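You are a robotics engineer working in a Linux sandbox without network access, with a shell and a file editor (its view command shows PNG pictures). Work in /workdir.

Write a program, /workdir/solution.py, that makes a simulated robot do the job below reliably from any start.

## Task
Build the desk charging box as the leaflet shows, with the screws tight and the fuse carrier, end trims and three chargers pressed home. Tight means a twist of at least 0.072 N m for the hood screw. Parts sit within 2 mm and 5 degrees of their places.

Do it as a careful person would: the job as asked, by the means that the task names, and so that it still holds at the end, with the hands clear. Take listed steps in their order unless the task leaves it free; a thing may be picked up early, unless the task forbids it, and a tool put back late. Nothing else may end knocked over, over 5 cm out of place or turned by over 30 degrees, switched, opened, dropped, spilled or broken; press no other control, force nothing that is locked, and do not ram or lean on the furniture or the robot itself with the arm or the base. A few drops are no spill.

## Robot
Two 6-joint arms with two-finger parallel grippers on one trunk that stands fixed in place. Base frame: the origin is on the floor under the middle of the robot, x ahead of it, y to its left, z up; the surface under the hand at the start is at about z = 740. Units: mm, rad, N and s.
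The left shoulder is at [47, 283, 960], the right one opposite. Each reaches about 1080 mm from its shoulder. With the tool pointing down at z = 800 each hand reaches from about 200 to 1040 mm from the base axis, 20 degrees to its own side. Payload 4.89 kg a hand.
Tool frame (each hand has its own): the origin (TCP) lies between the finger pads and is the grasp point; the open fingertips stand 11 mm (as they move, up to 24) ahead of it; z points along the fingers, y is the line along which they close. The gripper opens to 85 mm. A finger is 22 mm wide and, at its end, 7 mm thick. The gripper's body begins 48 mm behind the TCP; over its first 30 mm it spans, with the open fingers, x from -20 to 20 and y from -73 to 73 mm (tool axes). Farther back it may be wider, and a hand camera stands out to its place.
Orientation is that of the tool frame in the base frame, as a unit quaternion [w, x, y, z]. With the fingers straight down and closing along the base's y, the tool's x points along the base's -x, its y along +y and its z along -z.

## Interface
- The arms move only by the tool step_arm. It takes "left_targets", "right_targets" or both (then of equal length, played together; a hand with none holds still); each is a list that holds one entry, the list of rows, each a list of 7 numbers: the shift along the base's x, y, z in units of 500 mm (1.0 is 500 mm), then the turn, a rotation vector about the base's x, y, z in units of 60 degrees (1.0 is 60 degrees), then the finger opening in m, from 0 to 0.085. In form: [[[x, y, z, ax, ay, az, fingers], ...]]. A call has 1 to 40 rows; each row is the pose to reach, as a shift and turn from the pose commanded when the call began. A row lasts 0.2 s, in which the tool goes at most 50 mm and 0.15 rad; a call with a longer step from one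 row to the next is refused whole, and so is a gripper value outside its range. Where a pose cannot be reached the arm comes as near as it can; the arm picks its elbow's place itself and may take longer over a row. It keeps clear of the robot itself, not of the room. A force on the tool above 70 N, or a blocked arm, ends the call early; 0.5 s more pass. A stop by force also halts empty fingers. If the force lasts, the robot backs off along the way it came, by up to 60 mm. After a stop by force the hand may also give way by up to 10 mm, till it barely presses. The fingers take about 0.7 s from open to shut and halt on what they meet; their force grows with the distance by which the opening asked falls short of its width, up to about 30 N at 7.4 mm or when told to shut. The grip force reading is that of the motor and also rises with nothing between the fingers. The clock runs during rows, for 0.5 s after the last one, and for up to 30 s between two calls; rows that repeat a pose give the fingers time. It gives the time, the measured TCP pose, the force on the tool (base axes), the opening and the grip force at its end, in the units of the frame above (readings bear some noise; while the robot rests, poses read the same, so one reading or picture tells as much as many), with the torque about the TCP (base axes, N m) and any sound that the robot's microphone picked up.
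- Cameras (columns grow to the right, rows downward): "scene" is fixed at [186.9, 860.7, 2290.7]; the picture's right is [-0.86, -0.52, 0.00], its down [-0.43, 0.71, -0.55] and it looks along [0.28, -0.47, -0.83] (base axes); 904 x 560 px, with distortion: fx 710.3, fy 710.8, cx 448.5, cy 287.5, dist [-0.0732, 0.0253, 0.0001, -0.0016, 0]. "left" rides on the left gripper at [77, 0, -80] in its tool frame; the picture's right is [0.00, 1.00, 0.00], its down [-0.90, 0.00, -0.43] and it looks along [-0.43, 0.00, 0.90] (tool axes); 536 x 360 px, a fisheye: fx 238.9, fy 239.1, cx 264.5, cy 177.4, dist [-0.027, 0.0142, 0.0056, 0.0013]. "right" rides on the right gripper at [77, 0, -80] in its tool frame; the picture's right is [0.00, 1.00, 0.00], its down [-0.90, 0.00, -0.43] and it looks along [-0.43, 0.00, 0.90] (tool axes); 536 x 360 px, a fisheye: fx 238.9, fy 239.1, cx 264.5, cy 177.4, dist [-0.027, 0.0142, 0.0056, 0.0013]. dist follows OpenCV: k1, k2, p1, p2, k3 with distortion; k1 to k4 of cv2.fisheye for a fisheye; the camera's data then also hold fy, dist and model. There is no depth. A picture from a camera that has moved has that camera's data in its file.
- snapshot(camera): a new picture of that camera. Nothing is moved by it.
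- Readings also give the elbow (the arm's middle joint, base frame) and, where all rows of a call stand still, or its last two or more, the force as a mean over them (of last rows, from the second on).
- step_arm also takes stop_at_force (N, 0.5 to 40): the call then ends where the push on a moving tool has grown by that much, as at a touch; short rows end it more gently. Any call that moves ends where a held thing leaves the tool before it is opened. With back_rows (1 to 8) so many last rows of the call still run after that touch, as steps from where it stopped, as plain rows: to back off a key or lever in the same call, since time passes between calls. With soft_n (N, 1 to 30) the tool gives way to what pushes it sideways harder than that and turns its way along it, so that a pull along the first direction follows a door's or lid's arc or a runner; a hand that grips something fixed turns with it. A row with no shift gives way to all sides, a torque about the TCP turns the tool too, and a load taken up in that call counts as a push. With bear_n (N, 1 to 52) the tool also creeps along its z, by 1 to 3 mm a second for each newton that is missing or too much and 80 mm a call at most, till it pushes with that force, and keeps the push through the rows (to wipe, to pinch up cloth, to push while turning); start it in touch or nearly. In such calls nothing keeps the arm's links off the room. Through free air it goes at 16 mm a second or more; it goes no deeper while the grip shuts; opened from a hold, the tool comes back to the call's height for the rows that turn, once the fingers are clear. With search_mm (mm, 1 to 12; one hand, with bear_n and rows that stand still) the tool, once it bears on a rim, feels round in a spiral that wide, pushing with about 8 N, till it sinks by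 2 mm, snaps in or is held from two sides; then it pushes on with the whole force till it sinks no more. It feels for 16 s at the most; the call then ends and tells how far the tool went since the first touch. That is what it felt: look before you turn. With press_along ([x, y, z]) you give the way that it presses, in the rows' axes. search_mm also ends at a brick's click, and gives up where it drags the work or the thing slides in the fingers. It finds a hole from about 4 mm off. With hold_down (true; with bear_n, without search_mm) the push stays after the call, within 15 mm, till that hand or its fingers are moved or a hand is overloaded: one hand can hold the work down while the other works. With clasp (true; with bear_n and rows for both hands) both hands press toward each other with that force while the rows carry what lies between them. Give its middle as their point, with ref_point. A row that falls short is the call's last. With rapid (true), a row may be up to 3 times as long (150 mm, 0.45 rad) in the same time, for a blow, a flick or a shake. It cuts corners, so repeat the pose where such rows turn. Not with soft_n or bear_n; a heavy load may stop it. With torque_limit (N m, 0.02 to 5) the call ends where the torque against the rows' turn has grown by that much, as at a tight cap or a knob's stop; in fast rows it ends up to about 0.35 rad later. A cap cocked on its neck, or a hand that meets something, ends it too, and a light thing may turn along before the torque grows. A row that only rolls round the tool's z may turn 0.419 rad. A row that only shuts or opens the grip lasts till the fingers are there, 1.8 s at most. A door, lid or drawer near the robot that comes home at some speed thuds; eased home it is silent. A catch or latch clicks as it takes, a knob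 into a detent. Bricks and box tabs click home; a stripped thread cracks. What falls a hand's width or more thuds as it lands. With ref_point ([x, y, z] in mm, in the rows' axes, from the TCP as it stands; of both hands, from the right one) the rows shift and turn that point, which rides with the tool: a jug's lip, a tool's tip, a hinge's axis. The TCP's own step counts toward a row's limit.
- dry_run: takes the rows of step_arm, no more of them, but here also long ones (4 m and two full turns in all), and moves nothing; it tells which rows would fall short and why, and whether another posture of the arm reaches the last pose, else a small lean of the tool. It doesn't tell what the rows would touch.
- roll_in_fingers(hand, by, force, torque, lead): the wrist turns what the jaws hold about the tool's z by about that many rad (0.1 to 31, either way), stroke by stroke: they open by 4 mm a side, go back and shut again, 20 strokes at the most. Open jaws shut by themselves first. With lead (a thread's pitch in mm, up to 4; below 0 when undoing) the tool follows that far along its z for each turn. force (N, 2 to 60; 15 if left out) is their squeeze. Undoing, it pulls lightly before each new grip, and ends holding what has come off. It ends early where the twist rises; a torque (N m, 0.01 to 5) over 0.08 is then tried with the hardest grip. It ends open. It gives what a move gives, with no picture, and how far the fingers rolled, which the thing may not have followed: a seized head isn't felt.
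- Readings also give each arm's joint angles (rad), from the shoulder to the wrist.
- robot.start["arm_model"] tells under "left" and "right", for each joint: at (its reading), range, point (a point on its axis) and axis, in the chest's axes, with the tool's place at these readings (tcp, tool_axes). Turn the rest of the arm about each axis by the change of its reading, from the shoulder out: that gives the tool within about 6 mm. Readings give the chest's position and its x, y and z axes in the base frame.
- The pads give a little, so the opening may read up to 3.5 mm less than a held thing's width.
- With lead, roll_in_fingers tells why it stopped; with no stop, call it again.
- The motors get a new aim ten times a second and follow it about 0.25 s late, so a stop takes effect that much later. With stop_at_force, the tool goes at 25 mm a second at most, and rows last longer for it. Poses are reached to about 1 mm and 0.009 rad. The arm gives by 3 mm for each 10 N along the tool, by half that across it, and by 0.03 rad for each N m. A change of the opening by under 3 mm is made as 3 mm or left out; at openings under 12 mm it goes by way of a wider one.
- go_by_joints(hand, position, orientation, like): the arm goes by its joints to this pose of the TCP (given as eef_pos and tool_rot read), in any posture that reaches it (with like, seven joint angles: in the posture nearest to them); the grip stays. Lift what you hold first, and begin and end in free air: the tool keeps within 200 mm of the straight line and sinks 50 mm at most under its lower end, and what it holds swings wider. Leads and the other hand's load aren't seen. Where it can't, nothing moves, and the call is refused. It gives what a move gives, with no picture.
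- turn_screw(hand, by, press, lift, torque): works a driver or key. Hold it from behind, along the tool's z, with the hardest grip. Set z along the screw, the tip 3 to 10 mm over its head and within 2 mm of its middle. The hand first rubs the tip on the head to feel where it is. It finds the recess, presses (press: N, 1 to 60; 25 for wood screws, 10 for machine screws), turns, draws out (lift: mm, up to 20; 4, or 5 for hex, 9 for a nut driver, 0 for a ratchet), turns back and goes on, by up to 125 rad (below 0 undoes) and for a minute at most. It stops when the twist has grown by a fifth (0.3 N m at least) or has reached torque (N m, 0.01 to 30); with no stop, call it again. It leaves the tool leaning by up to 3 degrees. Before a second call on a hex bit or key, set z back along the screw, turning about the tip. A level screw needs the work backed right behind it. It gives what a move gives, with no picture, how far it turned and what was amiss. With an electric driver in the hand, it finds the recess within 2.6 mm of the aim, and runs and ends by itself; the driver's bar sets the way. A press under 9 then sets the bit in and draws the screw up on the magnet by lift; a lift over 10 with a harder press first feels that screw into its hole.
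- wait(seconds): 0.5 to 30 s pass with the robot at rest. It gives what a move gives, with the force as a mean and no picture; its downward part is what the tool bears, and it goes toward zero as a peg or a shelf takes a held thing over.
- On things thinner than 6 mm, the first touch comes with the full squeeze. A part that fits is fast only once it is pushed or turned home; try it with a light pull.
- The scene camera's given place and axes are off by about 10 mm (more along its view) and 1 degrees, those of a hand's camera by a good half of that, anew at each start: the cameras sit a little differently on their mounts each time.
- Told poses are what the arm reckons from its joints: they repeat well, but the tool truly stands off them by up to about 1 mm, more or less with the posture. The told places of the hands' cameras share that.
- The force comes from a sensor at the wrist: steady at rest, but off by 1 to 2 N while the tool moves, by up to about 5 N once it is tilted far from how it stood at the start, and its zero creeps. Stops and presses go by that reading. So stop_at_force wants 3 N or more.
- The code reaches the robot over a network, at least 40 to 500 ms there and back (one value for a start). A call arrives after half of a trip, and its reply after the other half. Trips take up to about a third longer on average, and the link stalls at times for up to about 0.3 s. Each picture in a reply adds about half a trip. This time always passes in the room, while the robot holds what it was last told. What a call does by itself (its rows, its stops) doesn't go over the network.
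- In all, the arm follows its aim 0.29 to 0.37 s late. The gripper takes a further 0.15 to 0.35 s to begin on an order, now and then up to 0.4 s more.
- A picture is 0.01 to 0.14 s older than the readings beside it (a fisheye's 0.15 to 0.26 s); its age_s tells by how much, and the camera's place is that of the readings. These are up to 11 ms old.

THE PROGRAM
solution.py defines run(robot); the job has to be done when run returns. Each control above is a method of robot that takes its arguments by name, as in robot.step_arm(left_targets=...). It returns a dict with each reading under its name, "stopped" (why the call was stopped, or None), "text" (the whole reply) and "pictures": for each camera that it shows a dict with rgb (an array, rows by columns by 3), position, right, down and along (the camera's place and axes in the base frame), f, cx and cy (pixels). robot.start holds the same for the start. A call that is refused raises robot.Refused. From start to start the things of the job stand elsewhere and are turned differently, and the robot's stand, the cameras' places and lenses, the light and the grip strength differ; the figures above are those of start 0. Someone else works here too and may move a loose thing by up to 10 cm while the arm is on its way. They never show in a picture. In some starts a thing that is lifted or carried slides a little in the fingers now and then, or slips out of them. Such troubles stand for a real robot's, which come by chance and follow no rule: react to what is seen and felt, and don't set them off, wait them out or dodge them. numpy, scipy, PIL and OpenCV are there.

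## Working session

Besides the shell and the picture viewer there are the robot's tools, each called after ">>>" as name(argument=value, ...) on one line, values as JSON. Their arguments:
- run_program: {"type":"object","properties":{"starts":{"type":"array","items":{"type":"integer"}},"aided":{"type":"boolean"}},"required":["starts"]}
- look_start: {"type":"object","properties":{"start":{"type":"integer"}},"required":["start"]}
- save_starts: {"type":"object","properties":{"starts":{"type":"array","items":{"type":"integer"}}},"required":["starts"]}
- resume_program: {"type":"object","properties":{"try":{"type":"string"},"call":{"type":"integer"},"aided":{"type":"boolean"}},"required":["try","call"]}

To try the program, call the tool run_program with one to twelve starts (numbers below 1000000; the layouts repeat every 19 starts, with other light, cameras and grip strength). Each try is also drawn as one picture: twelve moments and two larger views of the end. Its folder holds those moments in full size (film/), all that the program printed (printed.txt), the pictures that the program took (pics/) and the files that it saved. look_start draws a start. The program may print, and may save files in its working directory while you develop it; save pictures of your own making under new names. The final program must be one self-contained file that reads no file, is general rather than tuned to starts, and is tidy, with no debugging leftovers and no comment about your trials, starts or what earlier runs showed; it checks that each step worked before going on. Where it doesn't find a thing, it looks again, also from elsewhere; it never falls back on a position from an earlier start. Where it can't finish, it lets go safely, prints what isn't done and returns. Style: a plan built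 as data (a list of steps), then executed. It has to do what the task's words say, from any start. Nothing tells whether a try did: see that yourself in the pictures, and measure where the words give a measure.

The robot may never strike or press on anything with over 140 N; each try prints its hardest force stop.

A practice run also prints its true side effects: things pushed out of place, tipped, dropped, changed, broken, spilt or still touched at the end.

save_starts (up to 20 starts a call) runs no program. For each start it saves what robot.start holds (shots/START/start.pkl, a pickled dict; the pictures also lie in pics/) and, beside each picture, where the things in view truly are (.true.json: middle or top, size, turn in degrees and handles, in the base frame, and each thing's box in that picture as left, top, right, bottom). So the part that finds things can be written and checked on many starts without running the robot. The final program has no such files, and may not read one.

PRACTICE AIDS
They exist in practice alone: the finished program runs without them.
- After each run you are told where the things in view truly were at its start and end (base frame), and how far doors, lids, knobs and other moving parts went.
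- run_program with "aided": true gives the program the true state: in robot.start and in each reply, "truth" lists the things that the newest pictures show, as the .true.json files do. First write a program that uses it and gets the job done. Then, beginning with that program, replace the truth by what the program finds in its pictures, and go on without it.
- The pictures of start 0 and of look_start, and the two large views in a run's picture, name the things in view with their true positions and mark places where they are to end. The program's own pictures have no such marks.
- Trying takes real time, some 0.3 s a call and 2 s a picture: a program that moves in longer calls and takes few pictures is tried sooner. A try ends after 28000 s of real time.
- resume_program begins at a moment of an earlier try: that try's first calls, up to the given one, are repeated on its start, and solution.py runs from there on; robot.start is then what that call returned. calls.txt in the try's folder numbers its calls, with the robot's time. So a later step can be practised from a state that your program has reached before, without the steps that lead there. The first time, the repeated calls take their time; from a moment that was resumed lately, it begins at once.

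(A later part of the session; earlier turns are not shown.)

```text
left to [ 660.  100. 1040.] -> [660.0, 100.5, 1039.7] F [-0.1, 0.7, 0.2] w 85.1 stop None t 14.1 real 1.2 []
snap 4 left survey real 1.2
snap 5 left survey real 1.7
left to [515.1  26.  877.7] -> [515.4, 26.0, 877.3] F [0.4, 1.2, 0.8] w 85.1 stop None t 18.0 real 1.4 []
snap 6 left cal real 1.8
left to [571.1  26.  875. ] -> [570.2, 26.0, 876.3] F [-0.2, 0.5, -0.5] w 85.1 stop None t 20.9 real 1.3 []
snap 7 left cal real 1.4
left to [537.1  26.6 879.6] -> [537.9, 26.4, 878.8] F [-0.3, -0.2, 0.4] w 85.1 stop None t 25.1 real 2.1 []
snap 8 left cal real 2.4
left to [519.5  36.1 907.3] -> [520.1, 37.9, 907.8] F [0.2, 1.0, 1.8] w 85.1 stop None t 29.1 real 2.3 []
snap 9 left cal real 1.4
left to [451.4  26.  883.5] -> [450.6, 24.2, 883.0] F [-0.2, 0.9, 1.9] w 85.1 stop None t 35.0 real 3.0 []
snap 10 left cal real 1.9
left to [537.1  25.4 879.6] -> [537.0, 25.3, 879.2] F [0.0, 1.6, 0.1] w 85.1 stop None t 39.3 real 2.3 []
snap 11 left cal real 1.5
left to [ 640.  400. 1060.] -> [640.3, 400.6, 1060.6] F [0.8, 0.3, 1.1] w 85.1 stop None t 43.4 real 2.2 []
right to [ 820. -400. 1030.] -> [819.8, -399.2, 1029.9] F [-0.1, 0.3, -0.4] w 85.1 stop None t 45.9 real 2.0 []
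snap 12 right survey real 1.3
right to [ 820. -150. 1030.] -> [820.4, -150.5, 1030.4] F [0.5, -0.7, -0.1] w 85.1 stop None t 49.2 real 1.6 []
snap 13 right survey real 1.7
right to [ 660. -100. 1040.] -> [659.8, -99.9, 1040.7] F [0.6, -0.3, -0.1] w 85.1 stop None t 52.0 real 1.3 []
snap 14 right survey real 1.2
snap 15 right survey real 1.0
right to [515.1 -94.  877.7] -> [515.1, -94.3, 877.2] F [0.2, 0.1, -0.5] w 85.1 stop None t 55.7 real 1.1 []
snap 16 right cal real 1.5
right to [571.1 -94.  875. ] -> [571.5, -93.8, 875.1] F [-0.6, -0.8, -0.5] w 85.1 stop None t 58.6 real 1.0 []
snap 17 right cal real 0.9
right to [537.1 -94.6 879.6] -> [537.1, -94.8, 879.2] F [0.4, -0.8, -0.1] w 85.1 stop None t 62.9 real 1.8 []
snap 18 right cal real 1.4
right to [ 519.5 -104.1  907.3] -> [519.4, -103.7, 907.3] F [0.8, 0.5, 0.4] w 85.1 stop None t 66.8 real 1.4 []
snap 19 right cal real 1.0
right to [451.4 -94.  883.5] -> [451.5, -94.3, 883.8] F [0.8, 0.7, 0.3] w 85.1 stop None t 72.7 real 2.2 []
snap 20 right cal real 1.2
right to [537.1 -93.4 879.6] -> [536.8, -93.6, 879.5] F [-0.5, 0.1, -0.4] w 85.1 stop None t 77.0 real 1.6 []
snap 21 right cal real 0.9
right to [ 640. -400. 1060.] -> [640.4, -399.8, 1059.8] F [0.3, 0.1, -0.3] w 85.1 stop None t 81.1 real 1.6 []

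start 5: the program ran to its end; ended at 63 s after 44 calls; force stops 0; side effects: none; picture: runs/006_start5/film.png
truly, at the start (base frame, mm): charging box foot middle [526.0, 99.0, 762.0], turned 73.0 degrees; green busbar middle [697.0, 85.0, 767.0], turned -90.0 degrees; brown busbar middle [733.0, 85.0, 771.0], turned -90.0 degrees; blue busbar middle [769.0, 85.0, 771.0], turned -90.0 degrees; fuse block middle [584.0, 521.0, 765.0], turned -133.0 degrees; switch module middle [842.0, 322.0, 768.0], turned -119.0 degrees; socket module middle [795.0, 495.0, 772.0], turned -90.0 degrees; socket module middle [795.0, 430.0, 772.0], turned -90.0 degrees; socket module middle [620.0, 445.0, 772.0], turned -90.0 degrees; usb module middle [695.0, 380.0, 772.0], turned -90.0 degrees; window hood middle [833.0, 85.0, 775.0], turned -90.0 degrees; fuse carrier middle [673.0, 336.0, 758.0], turned -91.0 degrees; hood screw middle [590.0, -180.0, 760.0], turned -90.0 degrees; hood screw middle [590.0, -214.0, 760.0], turned -90.0 degrees; hood screw middle [590.0, -248.0, 760.0], turned -90.0 degrees; hood screw middle [558.0, -381.0, 743.0], turned -89.0 degrees
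truly, at the end (base frame, mm): charging box foot middle [526.0, 99.0, 762.0], turned 73.0 degrees; green busbar middle [697.0, 85.0, 767.0], turned -90.0 degrees; brown busbar middle [733.0, 85.0, 771.0], turned -90.0 degrees; blue busbar middle [769.0, 85.0, 771.0], turned -90.0 degrees; fuse block middle [584.0, 521.0, 765.0], turned -133.0 degrees; switch module middle [842.0, 322.0, 768.0], turned -119.0 degrees; socket module middle [795.0, 495.0, 772.0], turned -90.0 degrees; socket module middle [795.0, 430.0, 772.0], turned -90.0 degrees; socket module middle [620.0, 445.0, 772.0], turned -90.0 degrees; usb module middle [695.0, 380.0, 772.0], turned -90.0 degrees; window hood middle [833.0, 85.0, 775.0], turned -90.0 degrees; fuse carrier middle [673.0, 336.0, 758.0], turned -91.0 degrees; hood screw middle [590.0, -180.0, 760.0], turned -90.0 degrees; hood screw middle [590.0, -214.0, 760.0], turned -90.0 degrees; hood screw middle [590.0, -248.0, 760.0], turned -90.0 degrees; hood screw middle [558.0, -381.0, 743.0], turned -89.0 degrees
l 2.7 []
snap 8 left cal real 3.4
left to [508.5 169.1 907.3] -> [507.5, 168.8, 907.2] F [-0.6, -1.2, -1.0] w 85.3 stop None t 21.4 real 2.0 []
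snap 9 left cal real 2.3
left to [440.4 159.  883.5] -> [440.7, 158.9, 884.0] F [-0.2, -0.7, -0.6] w 85.3 stop None t 26.5 real 4.4 []
snap 10 left cal real 2.2
left to [526.1 158.4 879.6] -> [526.8, 158.2, 879.2] F [-0.1, -0.3, -0.3] w 85.3 stop None t 30.1 real 2.3 []
snap 11 left cal real 1.8
left to [ 640.  400. 1060.] -> [639.5, 400.7, 1060.0] F [-0.2, -0.8, -0.2] w 85.3 stop None t 33.4 real 1.9 []
right to [ 820. -400. 1030.] -> [813.9, -398.4, 1031.4] F [-1.0, -0.2, 0.2] w 85.3 stop stopped in row 7 (right hand): the arm was blocked; the commanded pose is now the measured one t 35.3 real 3.9 []
["right joints allow a turn about the tool's z of: [3.142, -2.793]", 'the right forearm leant on something, up to 28 N', 'stops so far: 1', 'stopped in row 7 (right hand): the arm was blocked; the commanded pose is now the measured one']
snap 12 right survey real 1.3
right to [ 820. -150. 1030.] -> [819.8, -150.0, 1030.0] F [-0.4, -0.9, 0.0] w 85.3 stop None t 37.8 real 1.1 []
snap 13 right survey real 1.7
right to [ 660. -100. 1040.] -> [660.0, -99.9, 1040.2] F [-0.5, -0.5, 0.2] w 85.3 stop None t 39.9 real 1.0 []
snap 14 right survey real 1.7
snap 15 right survey real 1.0
right to [504.1  39.  877.7] -> [503.8, 38.6, 877.3] F [-0.4, -0.9, -0.1] w 85.3 stop None t 42.6 real 1.4 []
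snap 16 right cal real 0.9
right to [560.1  39.  875. ] -> [560.5, 38.9, 875.3] F [-1.3, 0.2, -2.5] w 85.3 stop None t 44.7 real 1.2 []
snap 17 right cal real 0.9
right to [526.1  38.4 879.6] -> [526.1, 38.6, 879.4] F [-0.5, -1.0, -0.4] w 85.3 stop None t 48.2 real 1.8 []
snap 18 right cal real 1.7
right to [508.5  28.9 907.3] -> [510.5, 28.8, 904.6] F [0.2, -1.6, 0.2] w 85.3 stop None t 51.0 real 1.3 []
['right hand out of reach, approached as far as the arm can: row 9 (row 9: joint 6 at its end (1 is at the shoulder); short by 3.0 mm and 0.122 rad)', "right joints allow a turn about the tool's z of: [0.0, -6.109]", 'stops so far: 1']
snap 19 right cal real 1.2
right to [440.4  39.  883.5] -> [440.8, 39.7, 883.2] F [-0.5, -1.4, 1.0] w 85.3 stop None t 56.1 real 2.9 []
snap 20 right cal real 1.5
right to [526.1  39.6 879.6] -> [525.8, 39.1, 879.8] F [-1.0, 0.0, 0.5] w 85.3 stop None t 59.6 real 2.2 []
snap 21 right cal real 1.4
right to [ 640. -400. 1060.] -> [639.6, -400.1, 1060.5] F [-0.3, -0.9, -0.7] w 85.3 stop None t 63.0 real 1.8 []

start 6: the program ran to its end; ended at 69 s after 44 calls; force stops 0; side effects: none; picture: runs/006_start6/film.png
truly, at the start (base frame, mm): charging box foot middle [557.0, -35.0, 762.0], turned -85.0 degrees; green busbar middle [697.0, -15.0, 767.0], turned -90.0 degrees; brown busbar middle [733.0, -15.0, 771.0], turned -90.0 degrees; blue busbar middle [769.0, -15.0, 771.0], turned -90.0 degrees; fuse block middle [584.0, 356.0, 765.0], turned -36.0 degrees; switch module middle [706.0, 433.0, 768.0], turned -154.0 degrees; socket module middle [811.0, 419.0, 772.0], turned 44.0 degrees; socket module middle [795.0, 330.0, 772.0], turned -90.0 degrees; socket module middle [795.0, 265.0, 772.0], turned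 -90.0 degrees; usb module middle [702.0, 293.0, 772.0], turned 99.0 degrees; window hood middle [833.0, -15.0, 775.0], turned -90.0 degrees; fuse carrier middle [695.0, 206.0, 746.0], turned 103.0 degrees; hood screw middle [594.0, -459.0, 755.0], turned 114.0 degrees; end trim middle [647.0, -300.0, 758.0], turned 0.0 degrees; end trim middle [647.0, -395.0, 758.0], turned 0.0 degrees; cube charger middle [727.0, -292.0, 778.0], turned -90.0 degrees
truly, at the end (base frame, mm): charging box foot middle [557.0, -35.0, 762.0], turned -85.0 degrees; green busbar middle [697.0, -15.0, 767.0], turned -90.0 degrees; brown busbar middle [733.0, -15.0, 771.0], turned -90.0 degrees; blue busbar middle [769.0, -15.0, 771.0], turned -90.0 degrees; fuse block middle [584.0, 356.0, 765.0], turned -36.0 degrees; switch module middle [706.0, 433.0, 768.0], turned -154.0 degrees; socket module middle [811.0, 419.0, 772.0], turned 44.0 degrees; socket module middle [795.0, 330.0, 772.0], turned -90.0 degrees; socket module middle [795.0, 265.0, 772.0], turned -90.0 degrees; usb module middle [702.0, 293.0, 772.0], turned 99.0 degrees; window hood middle [833.0, -15.0, 775.0], turned -90.0 degrees; fuse carrier middle [695.0, 206.0, 746.0], turned 103.0 degrees; hood screw middle [557.0, -274.0, 743.0], turned -94.0 degrees; end trim middle [647.0, -300.0, 758.0], turned 0.0 degrees; end trim middle [647.0, -395.0, 758.0], turned 0.0 degrees; cube charger middle [727.0, -292.0, 778.0], turned -90.0 degrees
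l 1.1 []
snap 3 left survey real 1.1
left to [ 660.  100. 1040.] -> [660.3, 100.4, 1040.4] F [0.1, 0.3, -0.3] w 85.2 stop None t 11.4 real 0.9 []
snap 4 left survey real 0.8
snap 5 left survey real 1.3
left to [535.1  25.  877.7] -> [535.4, 25.0, 878.1] F [0.2, 0.3, 0.4] w 85.2 stop None t 14.2 real 1.4 []
snap 6 left cal real 1.0
left to [591.1  25.  875. ] -> [590.3, 25.2, 874.8] F [0.2, -0.1, -0.5] w 85.2 stop None t 16.4 real 1.2 []
snap 7 left cal real 1.3
left to [557.1  25.6 879.6] -> [557.9, 25.8, 879.6] F [0.4, 0.2, 0.0] w 85.2 stop None t 20.1 real 2.5 []
snap 8 left cal real 1.0
left to [539.5  35.1 907.3] -> [539.0, 35.1, 907.3] F [0.5, -0.1, -0.3] w 85.2 stop None t 24.2 real 2.2 []
snap 9 left cal real 2.1
left to [471.4  25.  883.5] -> [472.0, 24.1, 883.5] F [0.2, 0.2, 0.0] w 85.2 stop None t 30.3 real 3.5 []
snap 10 left cal real 2.0
left to [557.1  24.4 879.6] -> [557.1, 25.1, 879.8] F [-0.4, -0.1, 0.0] w 85.2 stop None t 33.9 real 1.7 []
snap 11 left cal real 0.9
left to [ 640.  400. 1060.] -> [639.8, 400.3, 1060.0] F [-0.4, -0.4, -0.1] w 85.2 stop None t 37.3 real 1.9 []
right to [ 820. -400. 1030.] -> [820.1, -399.0, 1030.2] F [-0.6, 0.5, -0.3] w 85.2 stop None t 39.5 real 2.0 []
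snap 12 right survey real 1.1
right to [ 820. -150. 1030.] -> [819.8, -150.0, 1030.2] F [0.0, 0.0, -0.6] w 85.2 stop None t 42.1 real 2.1 []
snap 13 right survey real 1.8
right to [ 660. -100. 1040.] -> [660.0, -100.4, 1040.0] F [-0.6, 0.1, -0.3] w 85.2 stop None t 44.3 real 1.4 []
snap 14 right survey real 2.8
snap 15 right survey real 1.8
right to [535.1 -95.  877.7] -> [535.3, -94.5, 877.9] F [-0.5, 0.4, -0.1] w 85.2 stop None t 47.0 real 1.5 []
snap 16 right cal real 2.2
right to [591.1 -95.  875. ] -> [590.7, -95.3, 875.0] F [-0.3, -0.3, -0.8] w 85.2 stop None t 49.3 real 1.3 []
snap 17 right cal real 1.8
right to [557.1 -95.6 879.6] -> [557.6, -95.7, 879.3] F [-0.4, -1.1, -0.4] w 85.2 stop None t 53.0 real 3.6 []
snap 18 right cal real 1.5
right to [ 539.5 -105.1  907.3] -> [539.6, -105.0, 907.7] F [-0.4, 0.1, 0.0] w 85.2 stop None t 56.2 real 1.9 []
snap 19 right cal real 3.4
right to [471.4 -95.  883.5] -> [471.7, -95.0, 883.2] F [-0.4, 0.9, 0.3] w 85.2 stop None t 61.6 real 3.8 []
snap 20 right cal real 3.4
right to [557.1 -94.4 879.6] -> [556.5, -94.3, 879.3] F [-0.1, 1.6, -0.5] w 85.2 stop None t 65.2 real 2.4 []
snap 21 right cal real 1.7
right to [ 640. -400. 1060.] -> [639.9, -400.2, 1060.1] F [-0.5, 0.2, -0.4] w 85.2 stop None t 68.6 real 1.8 []

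start 8: the program ran to its end; ended at 61 s after 44 calls; force stops 0; side effects: none; picture: runs/006_start8/film.png
truly, at the start (base frame, mm): charging box foot middle [520.0, 78.0, 762.0], turned -62.0 degrees; green busbar middle [697.0, 85.0, 767.0], turned -90.0 degrees; brown busbar middle [733.0, 85.0, 771.0], turned -90.0 degrees; blue busbar middle [769.0, 85.0, 771.0], turned -90.0 degrees; fuse block middle [626.0, 488.0, 765.0], turned -15.0 degrees; switch module middle [728.0, 494.0, 774.0], turned 130.0 degrees; socket module middle [795.0, 495.0, 772.0], turned -90.0 degrees; socket module middle [845.0, 431.0, 766.0], turned -70.0 degrees; socket module middle [760.0, 299.0, 767.0], turned -90.0 degrees; usb module middle [576.0, 396.0, 772.0], turned -26.0 degrees; window hood middle [833.0, 85.0, 775.0], turned -90.0 degrees; fuse carrier middle [611.0, 307.0, 746.0], turned -120.0 degrees; hood screw middle [751.0, -137.0, 743.0], turned 87.0 degrees; hood screw middle [557.0, -201.0, 748.0], turned -126.0 degrees; hood screw middle [590.0, -248.0, 760.0], turned -90.0 degrees; hood screw middle [595.0, -341.0, 756.0], turned 160.0 degrees
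truly, at the end (base frame, mm): charging box foot middle [520.0, 78.0, 762.0], turned -62.0 degrees; green busbar middle [697.0, 85.0, 767.0], turned -90.0 degrees; brown busbar middle [733.0, 85.0, 771.0], turned -90.0 degrees; blue busbar middle [769.0, 85.0, 771.0], turned -90.0 degrees; fuse block middle [626.0, 488.0, 765.0], turned -15.0 degrees; switch module middle [728.0, 494.0, 774.0], turned 130.0 degrees; socket module middle [795.0, 495.0, 772.0], turned -90.0 degrees; socket module middle [845.0, 431.0, 766.0], turned -70.0 degrees; socket module middle [760.0, 299.0, 767.0], turned -90.0 degrees; usb module middle [576.0, 396.0, 772.0], turned -26.0 degrees; window hood middle [833.0, 85.0, 775.0], turned -90.0 degrees; fuse carrier middle [611.0, 307.0, 746.0], turned -120.0 degrees; hood screw middle [751.0, -137.0, 743.0], turned 87.0 degrees; hood screw middle [557.0, -201.0, 748.0], turned -126.0 degrees; hood screw middle [590.0, -248.0, 760.0], turned -90.0 degrees; hood screw middle [595.0, -341.0, 756.0], turned 160.0 degrees
 None t 18.0 real 2.0 []
snap 8 left cal real 1.4
left to [502.5 148.1 907.3] -> [502.1, 147.3, 907.3] F [0.3, -0.7, 0.4] w 85.3 stop None t 20.9 real 1.7 []
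snap 9 left cal real 1.1
left to [434.4 138.  883.5] -> [435.3, 138.6, 883.4] F [0.4, -0.3, 1.1] w 85.3 stop None t 25.9 real 3.1 []
snap 10 left cal real 1.8
left to [520.1 137.4 879.6] -> [519.3, 136.9, 879.9] F [-0.1, -0.2, 0.4] w 85.3 stop None t 29.2 real 1.8 []
snap 11 left cal real 1.4
left to [ 640.  400. 1060.] -> [640.4, 400.6, 1059.7] F [0.1, -0.9, 0.0] w 85.3 stop None t 33.3 real 2.0 []
right to [ 820. -400. 1030.] -> [817.0, -397.5, 1030.8] F [-0.2, 0.5, 0.5] w 85.3 stop stopped in row 7 (right hand): the arm was blocked; the commanded pose is now the measured one t 35.2 real 2.0 []
["right joints allow a turn about the tool's z of: [3.142, -2.793]", 'the right forearm leant on something, up to 21 N', 'stops so far: 1', 'stopped in row 7 (right hand): the arm was blocked; the commanded pose is now the measured one']
snap 12 right survey real 1.3
right to [ 820. -150. 1030.] -> [819.7, -150.7, 1030.0] F [-0.1, -0.4, 0.5] w 85.3 stop None t 37.6 real 1.4 []
snap 13 right survey real 1.0
right to [ 660. -100. 1040.] -> [660.4, -99.7, 1039.9] F [0.8, -0.1, 0.4] w 85.3 stop None t 39.5 real 1.1 []
snap 14 right survey real 1.9
snap 15 right survey real 1.1
right to [498.1  18.  877.7] -> [497.9, 17.6, 877.8] F [0.6, -0.5, 0.7] w 85.3 stop None t 42.0 real 1.5 []
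snap 16 right cal real 1.1
right to [554.1  18.  875. ] -> [554.0, 17.9, 874.8] F [1.2, -1.0, 1.1] w 85.3 stop None t 44.0 real 1.1 []
snap 17 right cal real 1.2
right to [520.1  17.4 879.6] -> [520.2, 17.8, 880.1] F [0.8, -0.4, 0.1] w 85.3 stop None t 47.4 real 1.8 []
snap 18 right cal real 1.4
right to [502.5   7.9 907.3] -> [504.1, 8.2, 905.2] F [-0.9, 0.6, 0.0] w 85.3 stop None t 49.9 real 1.1 []
['right hand out of reach, approached as far as the arm can: row 9 (row 9: joint 6 at its end (1 is at the shoulder); short by 3.0 mm and 0.105 rad)', "right joints allow a turn about the tool's z of: [0.0, -6.109]", 'stops so far: 1']
snap 19 right cal real 0.9
right to [434.4  18.  883.5] -> [435.0, 17.5, 883.3] F [-0.3, -0.2, 0.2] w 85.3 stop None t 54.9 real 2.0 []
snap 20 right cal real 1.3
right to [520.1  18.6 879.6] -> [519.3, 18.8, 879.7] F [0.6, -0.7, -0.1] w 85.3 stop None t 58.3 real 1.2 []
snap 21 right cal real 0.9
right to [ 640. -400. 1060.] -> [640.4, -400.3, 1060.1] F [0.5, -0.2, 0.0] w 85.3 stop None t 61.5 real 1.3 []

start 10: the program ran to its end; ended at 74 s after 44 calls; force stops 0; side effects: none; picture: runs/006_start10/film.png
truly, at the start (base frame, mm): charging box foot middle [668.0, 98.0, 762.0], turned 125.0 degrees; green busbar middle [847.0, 85.0, 767.0], turned -90.0 degrees; brown busbar middle [883.0, 85.0, 771.0], turned -90.0 degrees; blue busbar middle [919.0, 85.0, 771.0], turned -90.0 degrees; fuse block middle [877.0, 358.0, 765.0], turned 79.0 degrees; switch module middle [835.0, 504.0, 774.0], turned -13.0 degrees; socket module middle [949.0, 529.0, 772.0], turned 121.0 degrees; socket module middle [937.0, 448.0, 772.0], turned -85.0 degrees; socket module middle [949.0, 355.0, 772.0], turned 122.0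 degrees; usb module middle [744.0, 393.0, 772.0], turned 44.0 degrees; window hood middle [983.0, 85.0, 775.0], turned -90.0 degrees; fuse carrier middle [730.0, 340.0, 758.0], turned -79.0 degrees; hood screw middle [828.0, -209.0, 756.0], turned -155.0 degrees; hood screw middle [767.0, -233.0, 756.0], turned -169.0 degrees; end trim middle [797.0, -200.0, 758.0], turned 0.0 degrees; end trim middle [811.0, -315.0, 758.0], turned -49.0 degrees
truly, at the end (base frame, mm): charging box foot middle [668.0, 98.0, 762.0], turned 125.0 degrees; green busbar middle [847.0, 85.0, 767.0], turned -90.0 degrees; brown busbar middle [883.0, 85.0, 771.0], turned -90.0 degrees; blue busbar middle [919.0, 85.0, 771.0], turned -90.0 degrees; fuse block middle [877.0, 358.0, 765.0], turned 79.0 degrees; switch module middle [835.0, 504.0, 774.0], turned -13.0 degrees; socket module middle [949.0, 529.0, 772.0], turned 121.0 degrees; socket module middle [937.0, 448.0, 772.0], turned -85.0 degrees; socket module middle [949.0, 355.0, 772.0], turned 122.0 degrees; usb module middle [744.0, 393.0, 772.0], turned 44.0 degrees; window hood middle [983.0, 85.0, 775.0], turned -90.0 degrees; fuse carrier middle [730.0, 340.0, 758.0], turned -79.0 degrees; hood screw middle [828.0, -209.0, 756.0], turned -155.0 degrees; hood screw middle [767.0, -233.0, 756.0], turned -169.0 degrees; end trim middle [797.0, -200.0, 758.0], turned 0.0 degrees; end trim middle [811.0, -315.0, 758.0], turned -49.0 degrees
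79.6] -> [667.7, 158.6, 880.1] F [0.0, -0.1, -0.1] w 85.3 stop None t 23.0 real 1.6 []
snap 8 left cal real 1.6
left to [650.5 168.1 907.3] -> [650.5, 167.8, 907.3] F [0.1, -0.7, -0.3] w 85.3 stop None t 26.6 real 1.8 []
snap 9 left cal real 1.0
left to [582.4 158.  883.5] -> [582.4, 157.9, 883.2] F [1.1, -0.3, 0.1] w 85.3 stop None t 32.1 real 3.1 []
snap 10 left cal real 2.0
left to [668.1 157.4 879.6] -> [668.5, 157.6, 879.0] F [-0.2, 0.7, 0.0] w 85.3 stop None t 36.1 real 2.3 []
snap 11 left cal real 1.3
left to [ 640.  400. 1060.] -> [639.8, 400.3, 1060.5] F [0.1, 0.0, -0.4] w 85.3 stop None t 39.9 real 2.1 []
right to [ 820. -400. 1030.] -> [783.3, -399.6, 1037.4] F [-0.3, 0.2, -0.1] w 85.3 stop stopped in row 6 (right hand): the arm was blocked; the commanded pose is now the measured one t 41.8 real 1.8 []
["right joints allow a turn about the tool's z of: [3.142, -2.793]", 'the right forearm leant on something, up to 45 N', 'stops so far: 1', 'stopped in row 6 (right hand): the arm was blocked; the commanded pose is now the measured one']
snap 12 right survey real 1.2
right to [ 820. -150. 1030.] -> [819.2, -149.9, 1030.3] F [0.2, -0.1, 0.1] w 85.3 stop None t 44.8 real 1.6 []
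snap 13 right survey real 1.2
right to [ 660. -100. 1040.] -> [660.1, -100.5, 1040.1] F [0.1, 0.2, 0.4] w 85.3 stop None t 47.3 real 3.2 []
snap 14 right survey real 1.9
snap 15 right survey real 1.7
right to [646.1  38.  877.7] -> [645.9, 38.2, 877.3] F [-0.3, 0.0, 0.3] w 85.3 stop None t 50.5 real 1.9 []
snap 16 right cal real 2.7
right to [702.1  38.  875. ] -> [702.0, 38.1, 875.2] F [-0.8, 0.0, -0.5] w 85.3 stop None t 53.1 real 1.8 []
snap 17 right cal real 1.7
right to [668.1  37.4 879.6] -> [668.7, 37.9, 879.8] F [0.2, 0.2, -0.3] w 85.3 stop None t 57.0 real 2.8 []
snap 18 right cal real 2.9
right to [650.5  27.9 907.3] -> [651.3, 25.2, 907.0] F [0.3, 0.3, -0.2] w 85.3 stop None t 60.7 real 2.1 []
["right joints allow a turn about the tool's z of: [0.0, -6.109]", 'stops so far: 1']
snap 19 right cal real 1.7
right to [582.4  38.  883.5] -> [581.7, 40.4, 883.3] F [0.2, 0.1, 0.4] w 85.3 stop None t 66.3 real 3.4 []
["right joints allow a turn about the tool's z of: [2.443, -3.491]", 'stops so far: 1']
snap 20 right cal real 3.8
right to [668.1  38.6 879.6] -> [667.5, 38.7, 880.1] F [-0.4, 0.0, 0.0] w 85.3 stop None t 70.2 real 3.4 []
snap 21 right cal real 2.3
right to [ 640. -400. 1060.] -> [640.0, -400.2, 1060.6] F [-0.3, 0.3, -0.1] w 85.3 stop None t 74.0 real 2.2 []

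start 11: the program ran to its end; ended at 72 s after 44 calls; force stops 0; side effects: none; picture: runs/006_start11/film.png
truly, at the start (base frame, mm): charging box foot middle [541.0, -56.0, 762.0], turned 118.0 degrees; green busbar middle [697.0, -65.0, 767.0], turned -90.0 degrees; brown busbar middle [733.0, -65.0, 771.0], turned -90.0 degrees; blue busbar middle [769.0, -65.0, 771.0], turned -90.0 degrees; fuse block middle [670.0, 296.0, 765.0], turned -23.0 degrees; switch module middle [706.0, 407.0, 768.0], turned -101.0 degrees; socket module middle [819.0, 395.0, 766.0], turned -41.0 degrees; socket module middle [878.0, 292.0, 762.0], turned 178.0 degrees; socket module middle [567.0, 318.0, 772.0], turned -43.0 degrees; usb module middle [677.0, 224.0, 772.0], turned 35.0 degrees; window hood middle [824.0, 42.0, 775.0], turned -88.0 degrees; fuse carrier middle [615.0, 205.0, 758.0], turned -74.0 degrees; hood screw middle [585.0, -410.0, 760.0], turned -80.0 degrees; hood screw middle [589.0, -496.0, 755.0], turned -99.0 degrees; end trim middle [632.0, -353.0, 758.0], turned 10.0 degrees; end trim middle [649.0, -447.0, 758.0], turned 10.0 degrees
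truly, at the end (base frame, mm): charging box foot middle [541.0, -56.0, 762.0], turned 118.0 degrees; green busbar middle [697.0, -65.0, 767.0], turned -90.0 degrees; brown busbar middle [733.0, -65.0, 771.0], turned -90.0 degrees; blue busbar middle [769.0, -65.0, 771.0], turned -90.0 degrees; fuse block middle [670.0, 296.0, 765.0], turned -23.0 degrees; switch module middle [706.0, 407.0, 768.0], turned -101.0 degrees; socket module middle [819.0, 395.0, 766.0], turned -41.0 degrees; socket module middle [878.0, 292.0, 762.0], turned 178.0 degrees; socket module middle [567.0, 318.0, 772.0], turned -43.0 degrees; usb module middle [677.0, 224.0, 772.0], turned 35.0 degrees; window hood middle [824.0, 42.0, 775.0], turned -88.0 degrees; fuse carrier middle [615.0, 205.0, 758.0], turned -74.0 degrees; hood screw middle [589.0, -496.0, 755.0], turned -99.0 degrees; end trim middle [632.0, -353.0, 758.0], turned 10.0 degrees; end trim middle [649.0, -447.0, 758.0], turned 10.0 degrees; cube charger middle [710.0, -332.0, 778.0], turned -80.0 degrees
 3 left survey real 0.9
left to [ 660.  100. 1040.] -> [660.3, 100.4, 1040.5] F [0.4, -0.3, -0.3] w 85.1 stop None t 12.4 real 1.1 []
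snap 4 left survey real 1.2
snap 5 left survey real 1.0
left to [519.1   4.  877.7] -> [519.4, 3.7, 877.3] F [0.0, -0.5, 0.7] w 85.1 stop None t 15.6 real 1.3 []
snap 6 left cal real 1.0
left to [575.1   4.  875. ] -> [574.7, 4.1, 875.3] F [-0.1, -1.4, 0.3] w 85.1 stop None t 18.1 real 0.8 []
snap 7 left cal real 1.2
left to [541.1   4.6 879.6] -> [541.5, 5.3, 879.5] F [-0.5, -0.8, 0.3] w 85.1 stop None t 22.0 real 1.4 []
snap 8 left cal real 0.9
left to [523.5  14.1 907.3] -> [524.1, 14.0, 905.8] F [0.5, -0.4, -1.4] w 85.1 stop None t 25.0 real 1.5 []
snap 9 left cal real 1.3
left to [455.4   4.  883.5] -> [456.1, 4.1, 884.1] F [1.1, -0.4, 0.3] w 85.1 stop None t 30.5 real 2.5 []
snap 10 left cal real 1.4
left to [541.1   3.4 879.6] -> [540.8, 3.5, 878.8] F [0.1, -1.5, -0.1] w 85.1 stop None t 34.3 real 1.8 []
snap 11 left cal real 1.1
left to [ 640.  400. 1060.] -> [640.1, 400.3, 1060.7] F [0.5, -1.4, -0.3] w 85.1 stop None t 38.0 real 2.1 []
right to [ 820. -400. 1030.] -> [819.3, -399.3, 1030.1] F [0.1, 0.0, -0.2] w 85.1 stop None t 40.3 real 2.6 []
snap 12 right survey real 1.1
right to [ 820. -150. 1030.] -> [820.9, -150.5, 1030.2] F [0.6, -0.2, -0.7] w 85.1 stop None t 43.1 real 1.3 []
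snap 13 right survey real 2.0
right to [ 660. -100. 1040.] -> [659.3, -100.2, 1040.1] F [0.3, 0.4, -1.2] w 85.1 stop None t 45.6 real 1.3 []
snap 14 right survey real 1.0
snap 15 right survey real 1.8
right to [ 519.1 -116.   877.7] -> [519.2, -116.0, 878.0] F [0.6, 0.6, -0.5] w 85.1 stop None t 48.6 real 2.0 []
snap 16 right cal real 2.9
right to [ 575.1 -116.   875. ] -> [575.3, -115.9, 874.9] F [0.5, -0.8, -0.5] w 85.1 stop None t 51.0 real 1.6 []
snap 17 right cal real 2.4
right to [ 541.1 -116.6  879.6] -> [541.0, -116.4, 879.0] F [0.2, 0.4, -0.8] w 85.1 stop None t 55.2 real 2.8 []
snap 18 right cal real 3.3
right to [ 523.5 -126.1  907.3] -> [523.7, -126.5, 907.4] F [0.1, 1.0, -0.7] w 85.1 stop None t 58.7 real 2.1 []
snap 19 right cal real 1.9
right to [ 455.4 -116.   883.5] -> [455.0, -115.9, 883.6] F [0.0, 0.4, -1.0] w 85.1 stop None t 64.2 real 3.2 []
snap 20 right cal real 3.1
right to [ 541.1 -115.4  879.6] -> [541.6, -115.0, 879.8] F [-0.1, -0.5, 0.0] w 85.1 stop None t 68.1 real 2.6 []
snap 21 right cal real 2.4
right to [ 640. -400. 1060.] -> [639.8, -400.1, 1060.1] F [0.7, 0.2, -0.4] w 85.1 stop None t 71.7 real 2.6 []

start 12: the program ran to its end; ended at 73 s after 44 calls; force stops 0; side effects: none; picture: runs/006_start12/film.png
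truly, at the start (base frame, mm): charging box foot middle [556.0, -13.0, 762.0], turned 76.0 degrees; green busbar middle [697.0, -15.0, 767.0], turned -90.0 degrees; brown busbar middle [733.0, -15.0, 771.0], turned -90.0 degrees; blue busbar middle [769.0, -15.0, 771.0], turned -90.0 degrees; fuse block middle [575.0, 418.0, 765.0], turned 2.0 degrees; switch module middle [678.0, 399.0, 774.0], turned 83.0 degrees; socket module middle [796.0, 403.0, 772.0], turned -59.0 degrees; socket module middle [721.0, 276.0, 772.0], turned -15.0 degrees; socket module middle [782.0, 249.0, 772.0], turned -95.0 degrees; usb module middle [643.0, 243.0, 772.0], turned 17.0 degrees; window hood middle [833.0, -15.0, 775.0], turned -90.0 degrees; fuse carrier middle [558.0, 244.0, 758.0], turned -116.0 degrees; hood screw middle [772.0, -240.0, 743.0], turned 153.0 degrees; hood screw middle [619.0, -277.0, 756.0], turned 72.0 degrees; hood screw middle [590.0, -348.0, 760.0], turned -90.0 degrees; end trim middle [658.0, -276.0, 758.0], turned 157.0 degrees
truly, at the end (base frame, mm): charging box foot middle [556.0, -13.0, 762.0], turned 76.0 degrees; green busbar middle [697.0, -15.0, 767.0], turned -90.0 degrees; brown busbar middle [733.0, -15.0, 771.0], turned -90.0 degrees; blue busbar middle [769.0, -15.0, 771.0], turned -90.0 degrees; fuse block middle [575.0, 418.0, 765.0], turned 2.0 degrees; switch module middle [678.0, 399.0, 774.0], turned 83.0 degrees; socket module middle [796.0, 403.0, 772.0], turned -59.0 degrees; socket module middle [721.0, 276.0, 772.0], turned -15.0 degrees; socket module middle [782.0, 249.0, 772.0], turned -95.0 degrees; usb module middle [643.0, 243.0, 772.0], turned 17.0 degrees; window hood middle [833.0, -15.0, 775.0], turned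 -90.0 degrees; fuse carrier middle [558.0, 244.0, 758.0], turned -116.0 degrees; hood screw middle [772.0, -240.0, 743.0], turned 153.0 degrees; hood screw middle [619.0, -277.0, 756.0], turned 72.0 degrees; hood screw middle [590.0, -348.0, 760.0], turned -90.0 degrees; hood screw middle [682.0, -478.0, 743.0], turned -133.0 degrees
e t 9.7 real 1.5 []
snap 3 left survey real 0.9
left to [ 660.  100. 1040.] -> [659.6, 100.1, 1040.2] F [0.0, -0.2, 0.0] w 85.1 stop None t 12.3 real 1.2 []
snap 4 left survey real 1.6
snap 5 left survey real 1.8
left to [534.1  47.  877.7] -> [534.3, 47.0, 877.8] F [0.0, -0.3, 0.3] w 85.1 stop None t 15.4 real 1.2 []
snap 6 left cal real 1.3
left to [590.1  47.  875. ] -> [590.0, 46.9, 874.8] F [-0.6, 0.0, 0.0] w 85.1 stop None t 17.9 real 1.3 []
snap 7 left cal real 1.6
left to [556.1  47.6 879.6] -> [556.7, 47.7, 879.7] F [0.5, -0.2, 0.4] w 85.1 stop None t 21.9 real 2.1 []
snap 8 left cal real 1.6
left to [538.5  57.1 907.3] -> [537.9, 57.0, 907.1] F [0.5, -0.7, 0.2] w 85.1 stop None t 25.4 real 1.9 []
snap 9 left cal real 2.0
left to [470.4  47.  883.5] -> [471.1, 47.1, 883.7] F [0.4, -0.6, 0.2] w 85.1 stop None t 30.9 real 3.0 []
snap 10 left cal real 2.1
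left to [556.1  46.4 879.6] -> [555.9, 46.4, 879.4] F [-0.6, -0.2, -0.5] w 85.1 stop None t 34.9 real 2.7 []
snap 11 left cal real 1.4
left to [ 640.  400. 1060.] -> [640.1, 400.2, 1059.8] F [0.4, -0.3, 0.6] w 85.1 stop None t 38.6 real 2.1 []
right to [ 820. -400. 1030.] -> [820.5, -399.8, 1029.5] F [-0.5, -0.2, 0.4] w 85.1 stop None t 40.9 real 2.1 []
snap 12 right survey real 1.1
right to [ 820. -150. 1030.] -> [819.5, -149.7, 1030.6] F [-0.1, 0.3, 0.2] w 85.1 stop None t 43.9 real 1.7 []
snap 13 right survey real 1.6
right to [ 660. -100. 1040.] -> [660.2, -100.2, 1039.8] F [-0.1, 0.1, 0.4] w 85.1 stop None t 46.5 real 1.3 []
snap 14 right survey real 1.2
snap 15 right survey real 1.1
right to [534.1 -73.  877.7] -> [534.1, -73.0, 878.0] F [0.0, -0.1, 0.4] w 85.1 stop None t 49.6 real 1.0 []
snap 16 right cal real 1.3
right to [590.1 -73.  875. ] -> [590.0, -73.2, 874.8] F [-0.5, 0.3, 0.2] w 85.1 stop None t 52.1 real 1.1 []
snap 17 right cal real 0.8
right to [556.1 -73.6 879.6] -> [556.4, -73.1, 879.4] F [0.0, 0.0, -0.1] w 85.1 stop None t 56.1 real 1.6 []
snap 18 right cal real 1.4
right to [538.5 -83.1 907.3] -> [538.4, -83.5, 907.7] F [0.5, 0.3, -0.1] w 85.1 stop None t 59.6 real 1.6 []
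snap 19 right cal real 1.0
right to [470.4 -73.  883.5] -> [470.5, -73.1, 883.3] F [-0.1, 0.3, 0.4] w 85.1 stop None t 65.2 real 2.0 []
snap 20 right cal real 1.2
right to [556.1 -72.4 879.6] -> [555.6, -72.1, 879.5] F [-0.8, 0.3, 0.3] w 85.1 stop None t 69.1 real 1.4 []
snap 21 right cal real 1.0
right to [ 640. -400. 1060.] -> [640.2, -400.4, 1059.9] F [-0.8, 0.3, -0.4] w 85.1 stop None t 72.8 real 1.4 []

start 13: the program ran to its end; ended at 65 s after 44 calls; force stops 0; side effects: none; picture: runs/006_start13/film.png
truly, at the start (base frame, mm): charging box foot middle [590.0, -44.0, 762.0], turned 99.0 degrees; green busbar middle [797.0, -65.0, 767.0], turned -90.0 degrees; brown busbar middle [833.0, -65.0, 771.0], turned -90.0 degrees; blue busbar middle [869.0, -65.0, 771.0], turned -90.0 degrees; fuse block middle [654.0, 304.0, 761.0], turned -173.0 degrees; switch module middle [866.0, 268.0, 774.0], turned -18.0 degrees; socket module middle [706.0, 390.0, 766.0], turned -128.0 degrees; socket module middle [792.0, 260.0, 772.0], turned 125.0 degrees; socket module middle [900.0, 185.0, 772.0], turned -61.0 degrees; usb module middle [746.0, 98.0, 760.0], turned 91.0 degrees; window hood middle [933.0, -65.0, 775.0], turned -90.0 degrees; fuse carrier middle [691.0, 156.0, 746.0], turned 38.0 degrees; hood screw middle [690.0, -330.0, 760.0], turned -90.0 degrees; hood screw middle [690.0, -364.0, 760.0], turned -90.0 degrees; hood screw middle [690.0, -398.0, 760.0], turned -90.0 degrees; end trim middle [744.0, -338.0, 758.0], turned -97.0 degrees
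truly, at the end (base frame, mm): charging box foot middle [590.0, -44.0, 762.0], turned 99.0 degrees; green busbar middle [797.0, -65.0, 767.0], turned -90.0 degrees; brown busbar middle [833.0, -65.0, 771.0], turned -90.0 degrees; blue busbar middle [869.0, -65.0, 771.0], turned -90.0 degrees; fuse block middle [654.0, 304.0, 761.0], turned -173.0 degrees; switch module middle [866.0, 268.0, 774.0], turned -18.0 degrees; socket module middle [706.0, 390.0, 766.0], turned -128.0 degrees; socket module middle [792.0, 260.0, 772.0], turned 125.0 degrees; socket module middle [900.0, 185.0, 772.0], turned -61.0 degrees; usb module middle [746.0, 98.0, 760.0], turned 91.0 degrees; window hood middle [933.0, -65.0, 775.0], turned -90.0 degrees; fuse carrier middle [691.0, 156.0, 746.0], turned 38.0 degrees; end trim middle [744.0, -338.0, 758.0], turned -97.0 degrees; end trim middle [747.0, -445.0, 758.0], turned 0.0 degrees; cube charger middle [827.0, -342.0, 778.0], turned -90.0 degrees; cube charger middle [827.0, -410.0, 778.0], turned -90.0 degrees
urvey real 1.6
left to [ 660.  100. 1040.] -> [660.0, 99.5, 1040.2] F [-0.3, -0.8, 0.0] w 85.3 stop None t 11.2 real 1.5 []
snap 4 left survey real 2.2
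snap 5 left survey real 1.7
left to [568.1  16.  877.7] -> [568.2, 16.2, 878.0] F [0.1, 0.1, 0.2] w 85.3 stop None t 13.7 real 3.7 []
snap 6 left cal real 1.9
left to [624.1  16.  875. ] -> [624.7, 15.5, 875.1] F [0.2, -1.1, -0.4] w 85.3 stop None t 15.9 real 1.4 []
snap 7 left cal real 1.9
left to [590.1  16.6 879.6] -> [589.8, 17.2, 879.0] F [0.4, -0.6, -0.1] w 85.3 stop None t 19.4 real 2.2 []
snap 8 left cal real 3.3
left to [572.5  26.1 907.3] -> [572.3, 25.7, 907.2] F [-0.6, 0.2, -0.2] w 85.3 stop None t 22.6 real 2.0 []
snap 9 left cal real 1.8
left to [504.4  16.  883.5] -> [504.6, 16.2, 883.9] F [-0.7, -0.2, 0.8] w 85.3 stop None t 27.7 real 3.6 []
snap 10 left cal real 3.5
left to [590.1  15.4 879.6] -> [589.7, 15.3, 879.5] F [-0.9, -0.6, 0.0] w 85.3 stop None t 31.3 real 1.7 []
snap 11 left cal real 1.3
left to [ 640.  400. 1060.] -> [640.1, 400.3, 1060.1] F [0.0, -0.6, -0.4] w 85.3 stop None t 34.6 real 1.9 []
right to [ 820. -400. 1030.] -> [820.5, -399.3, 1029.9] F [0.2, -0.3, -0.1] w 85.3 stop None t 36.8 real 2.1 []
snap 12 right survey real 2.7
right to [ 820. -150. 1030.] -> [819.6, -149.9, 1030.8] F [-0.1, -0.3, 0.1] w 85.3 stop None t 39.3 real 1.0 []
snap 13 right survey real 1.2
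right to [ 660. -100. 1040.] -> [660.0, -100.8, 1039.7] F [-0.2, -0.1, -0.1] w 85.3 stop None t 41.5 real 0.9 []
snap 14 right survey real 2.2
snap 15 right survey real 1.2
right to [ 568.1 -104.   877.7] -> [568.3, -104.0, 878.1] F [-0.1, -0.2, 0.3] w 85.3 stop None t 44.0 real 0.9 []
snap 16 right cal real 1.0
right to [ 624.1 -104.   875. ] -> [623.8, -103.5, 875.0] F [0.0, -0.6, 0.4] w 85.3 stop None t 46.2 real 1.0 []
snap 17 right cal real 0.9
right to [ 590.1 -104.6  879.6] -> [590.6, -104.8, 879.5] F [0.4, -0.6, 0.8] w 85.3 stop None t 49.8 real 1.6 []
snap 18 right cal real 1.6
right to [ 572.5 -114.1  907.3] -> [572.6, -113.9, 907.0] F [-0.1, 0.3, 0.1] w 85.3 stop None t 53.0 real 1.6 []
snap 19 right cal real 1.6
right to [ 504.4 -104.   883.5] -> [503.9, -104.8, 883.0] F [-0.9, 0.3, -0.1] w 85.3 stop None t 58.1 real 2.6 []
snap 20 right cal real 1.9
right to [ 590.1 -103.4  879.6] -> [589.8, -102.9, 880.2] F [-0.8, 0.5, -0.1] w 85.3 stop None t 61.7 real 2.1 []
snap 21 right cal real 1.0
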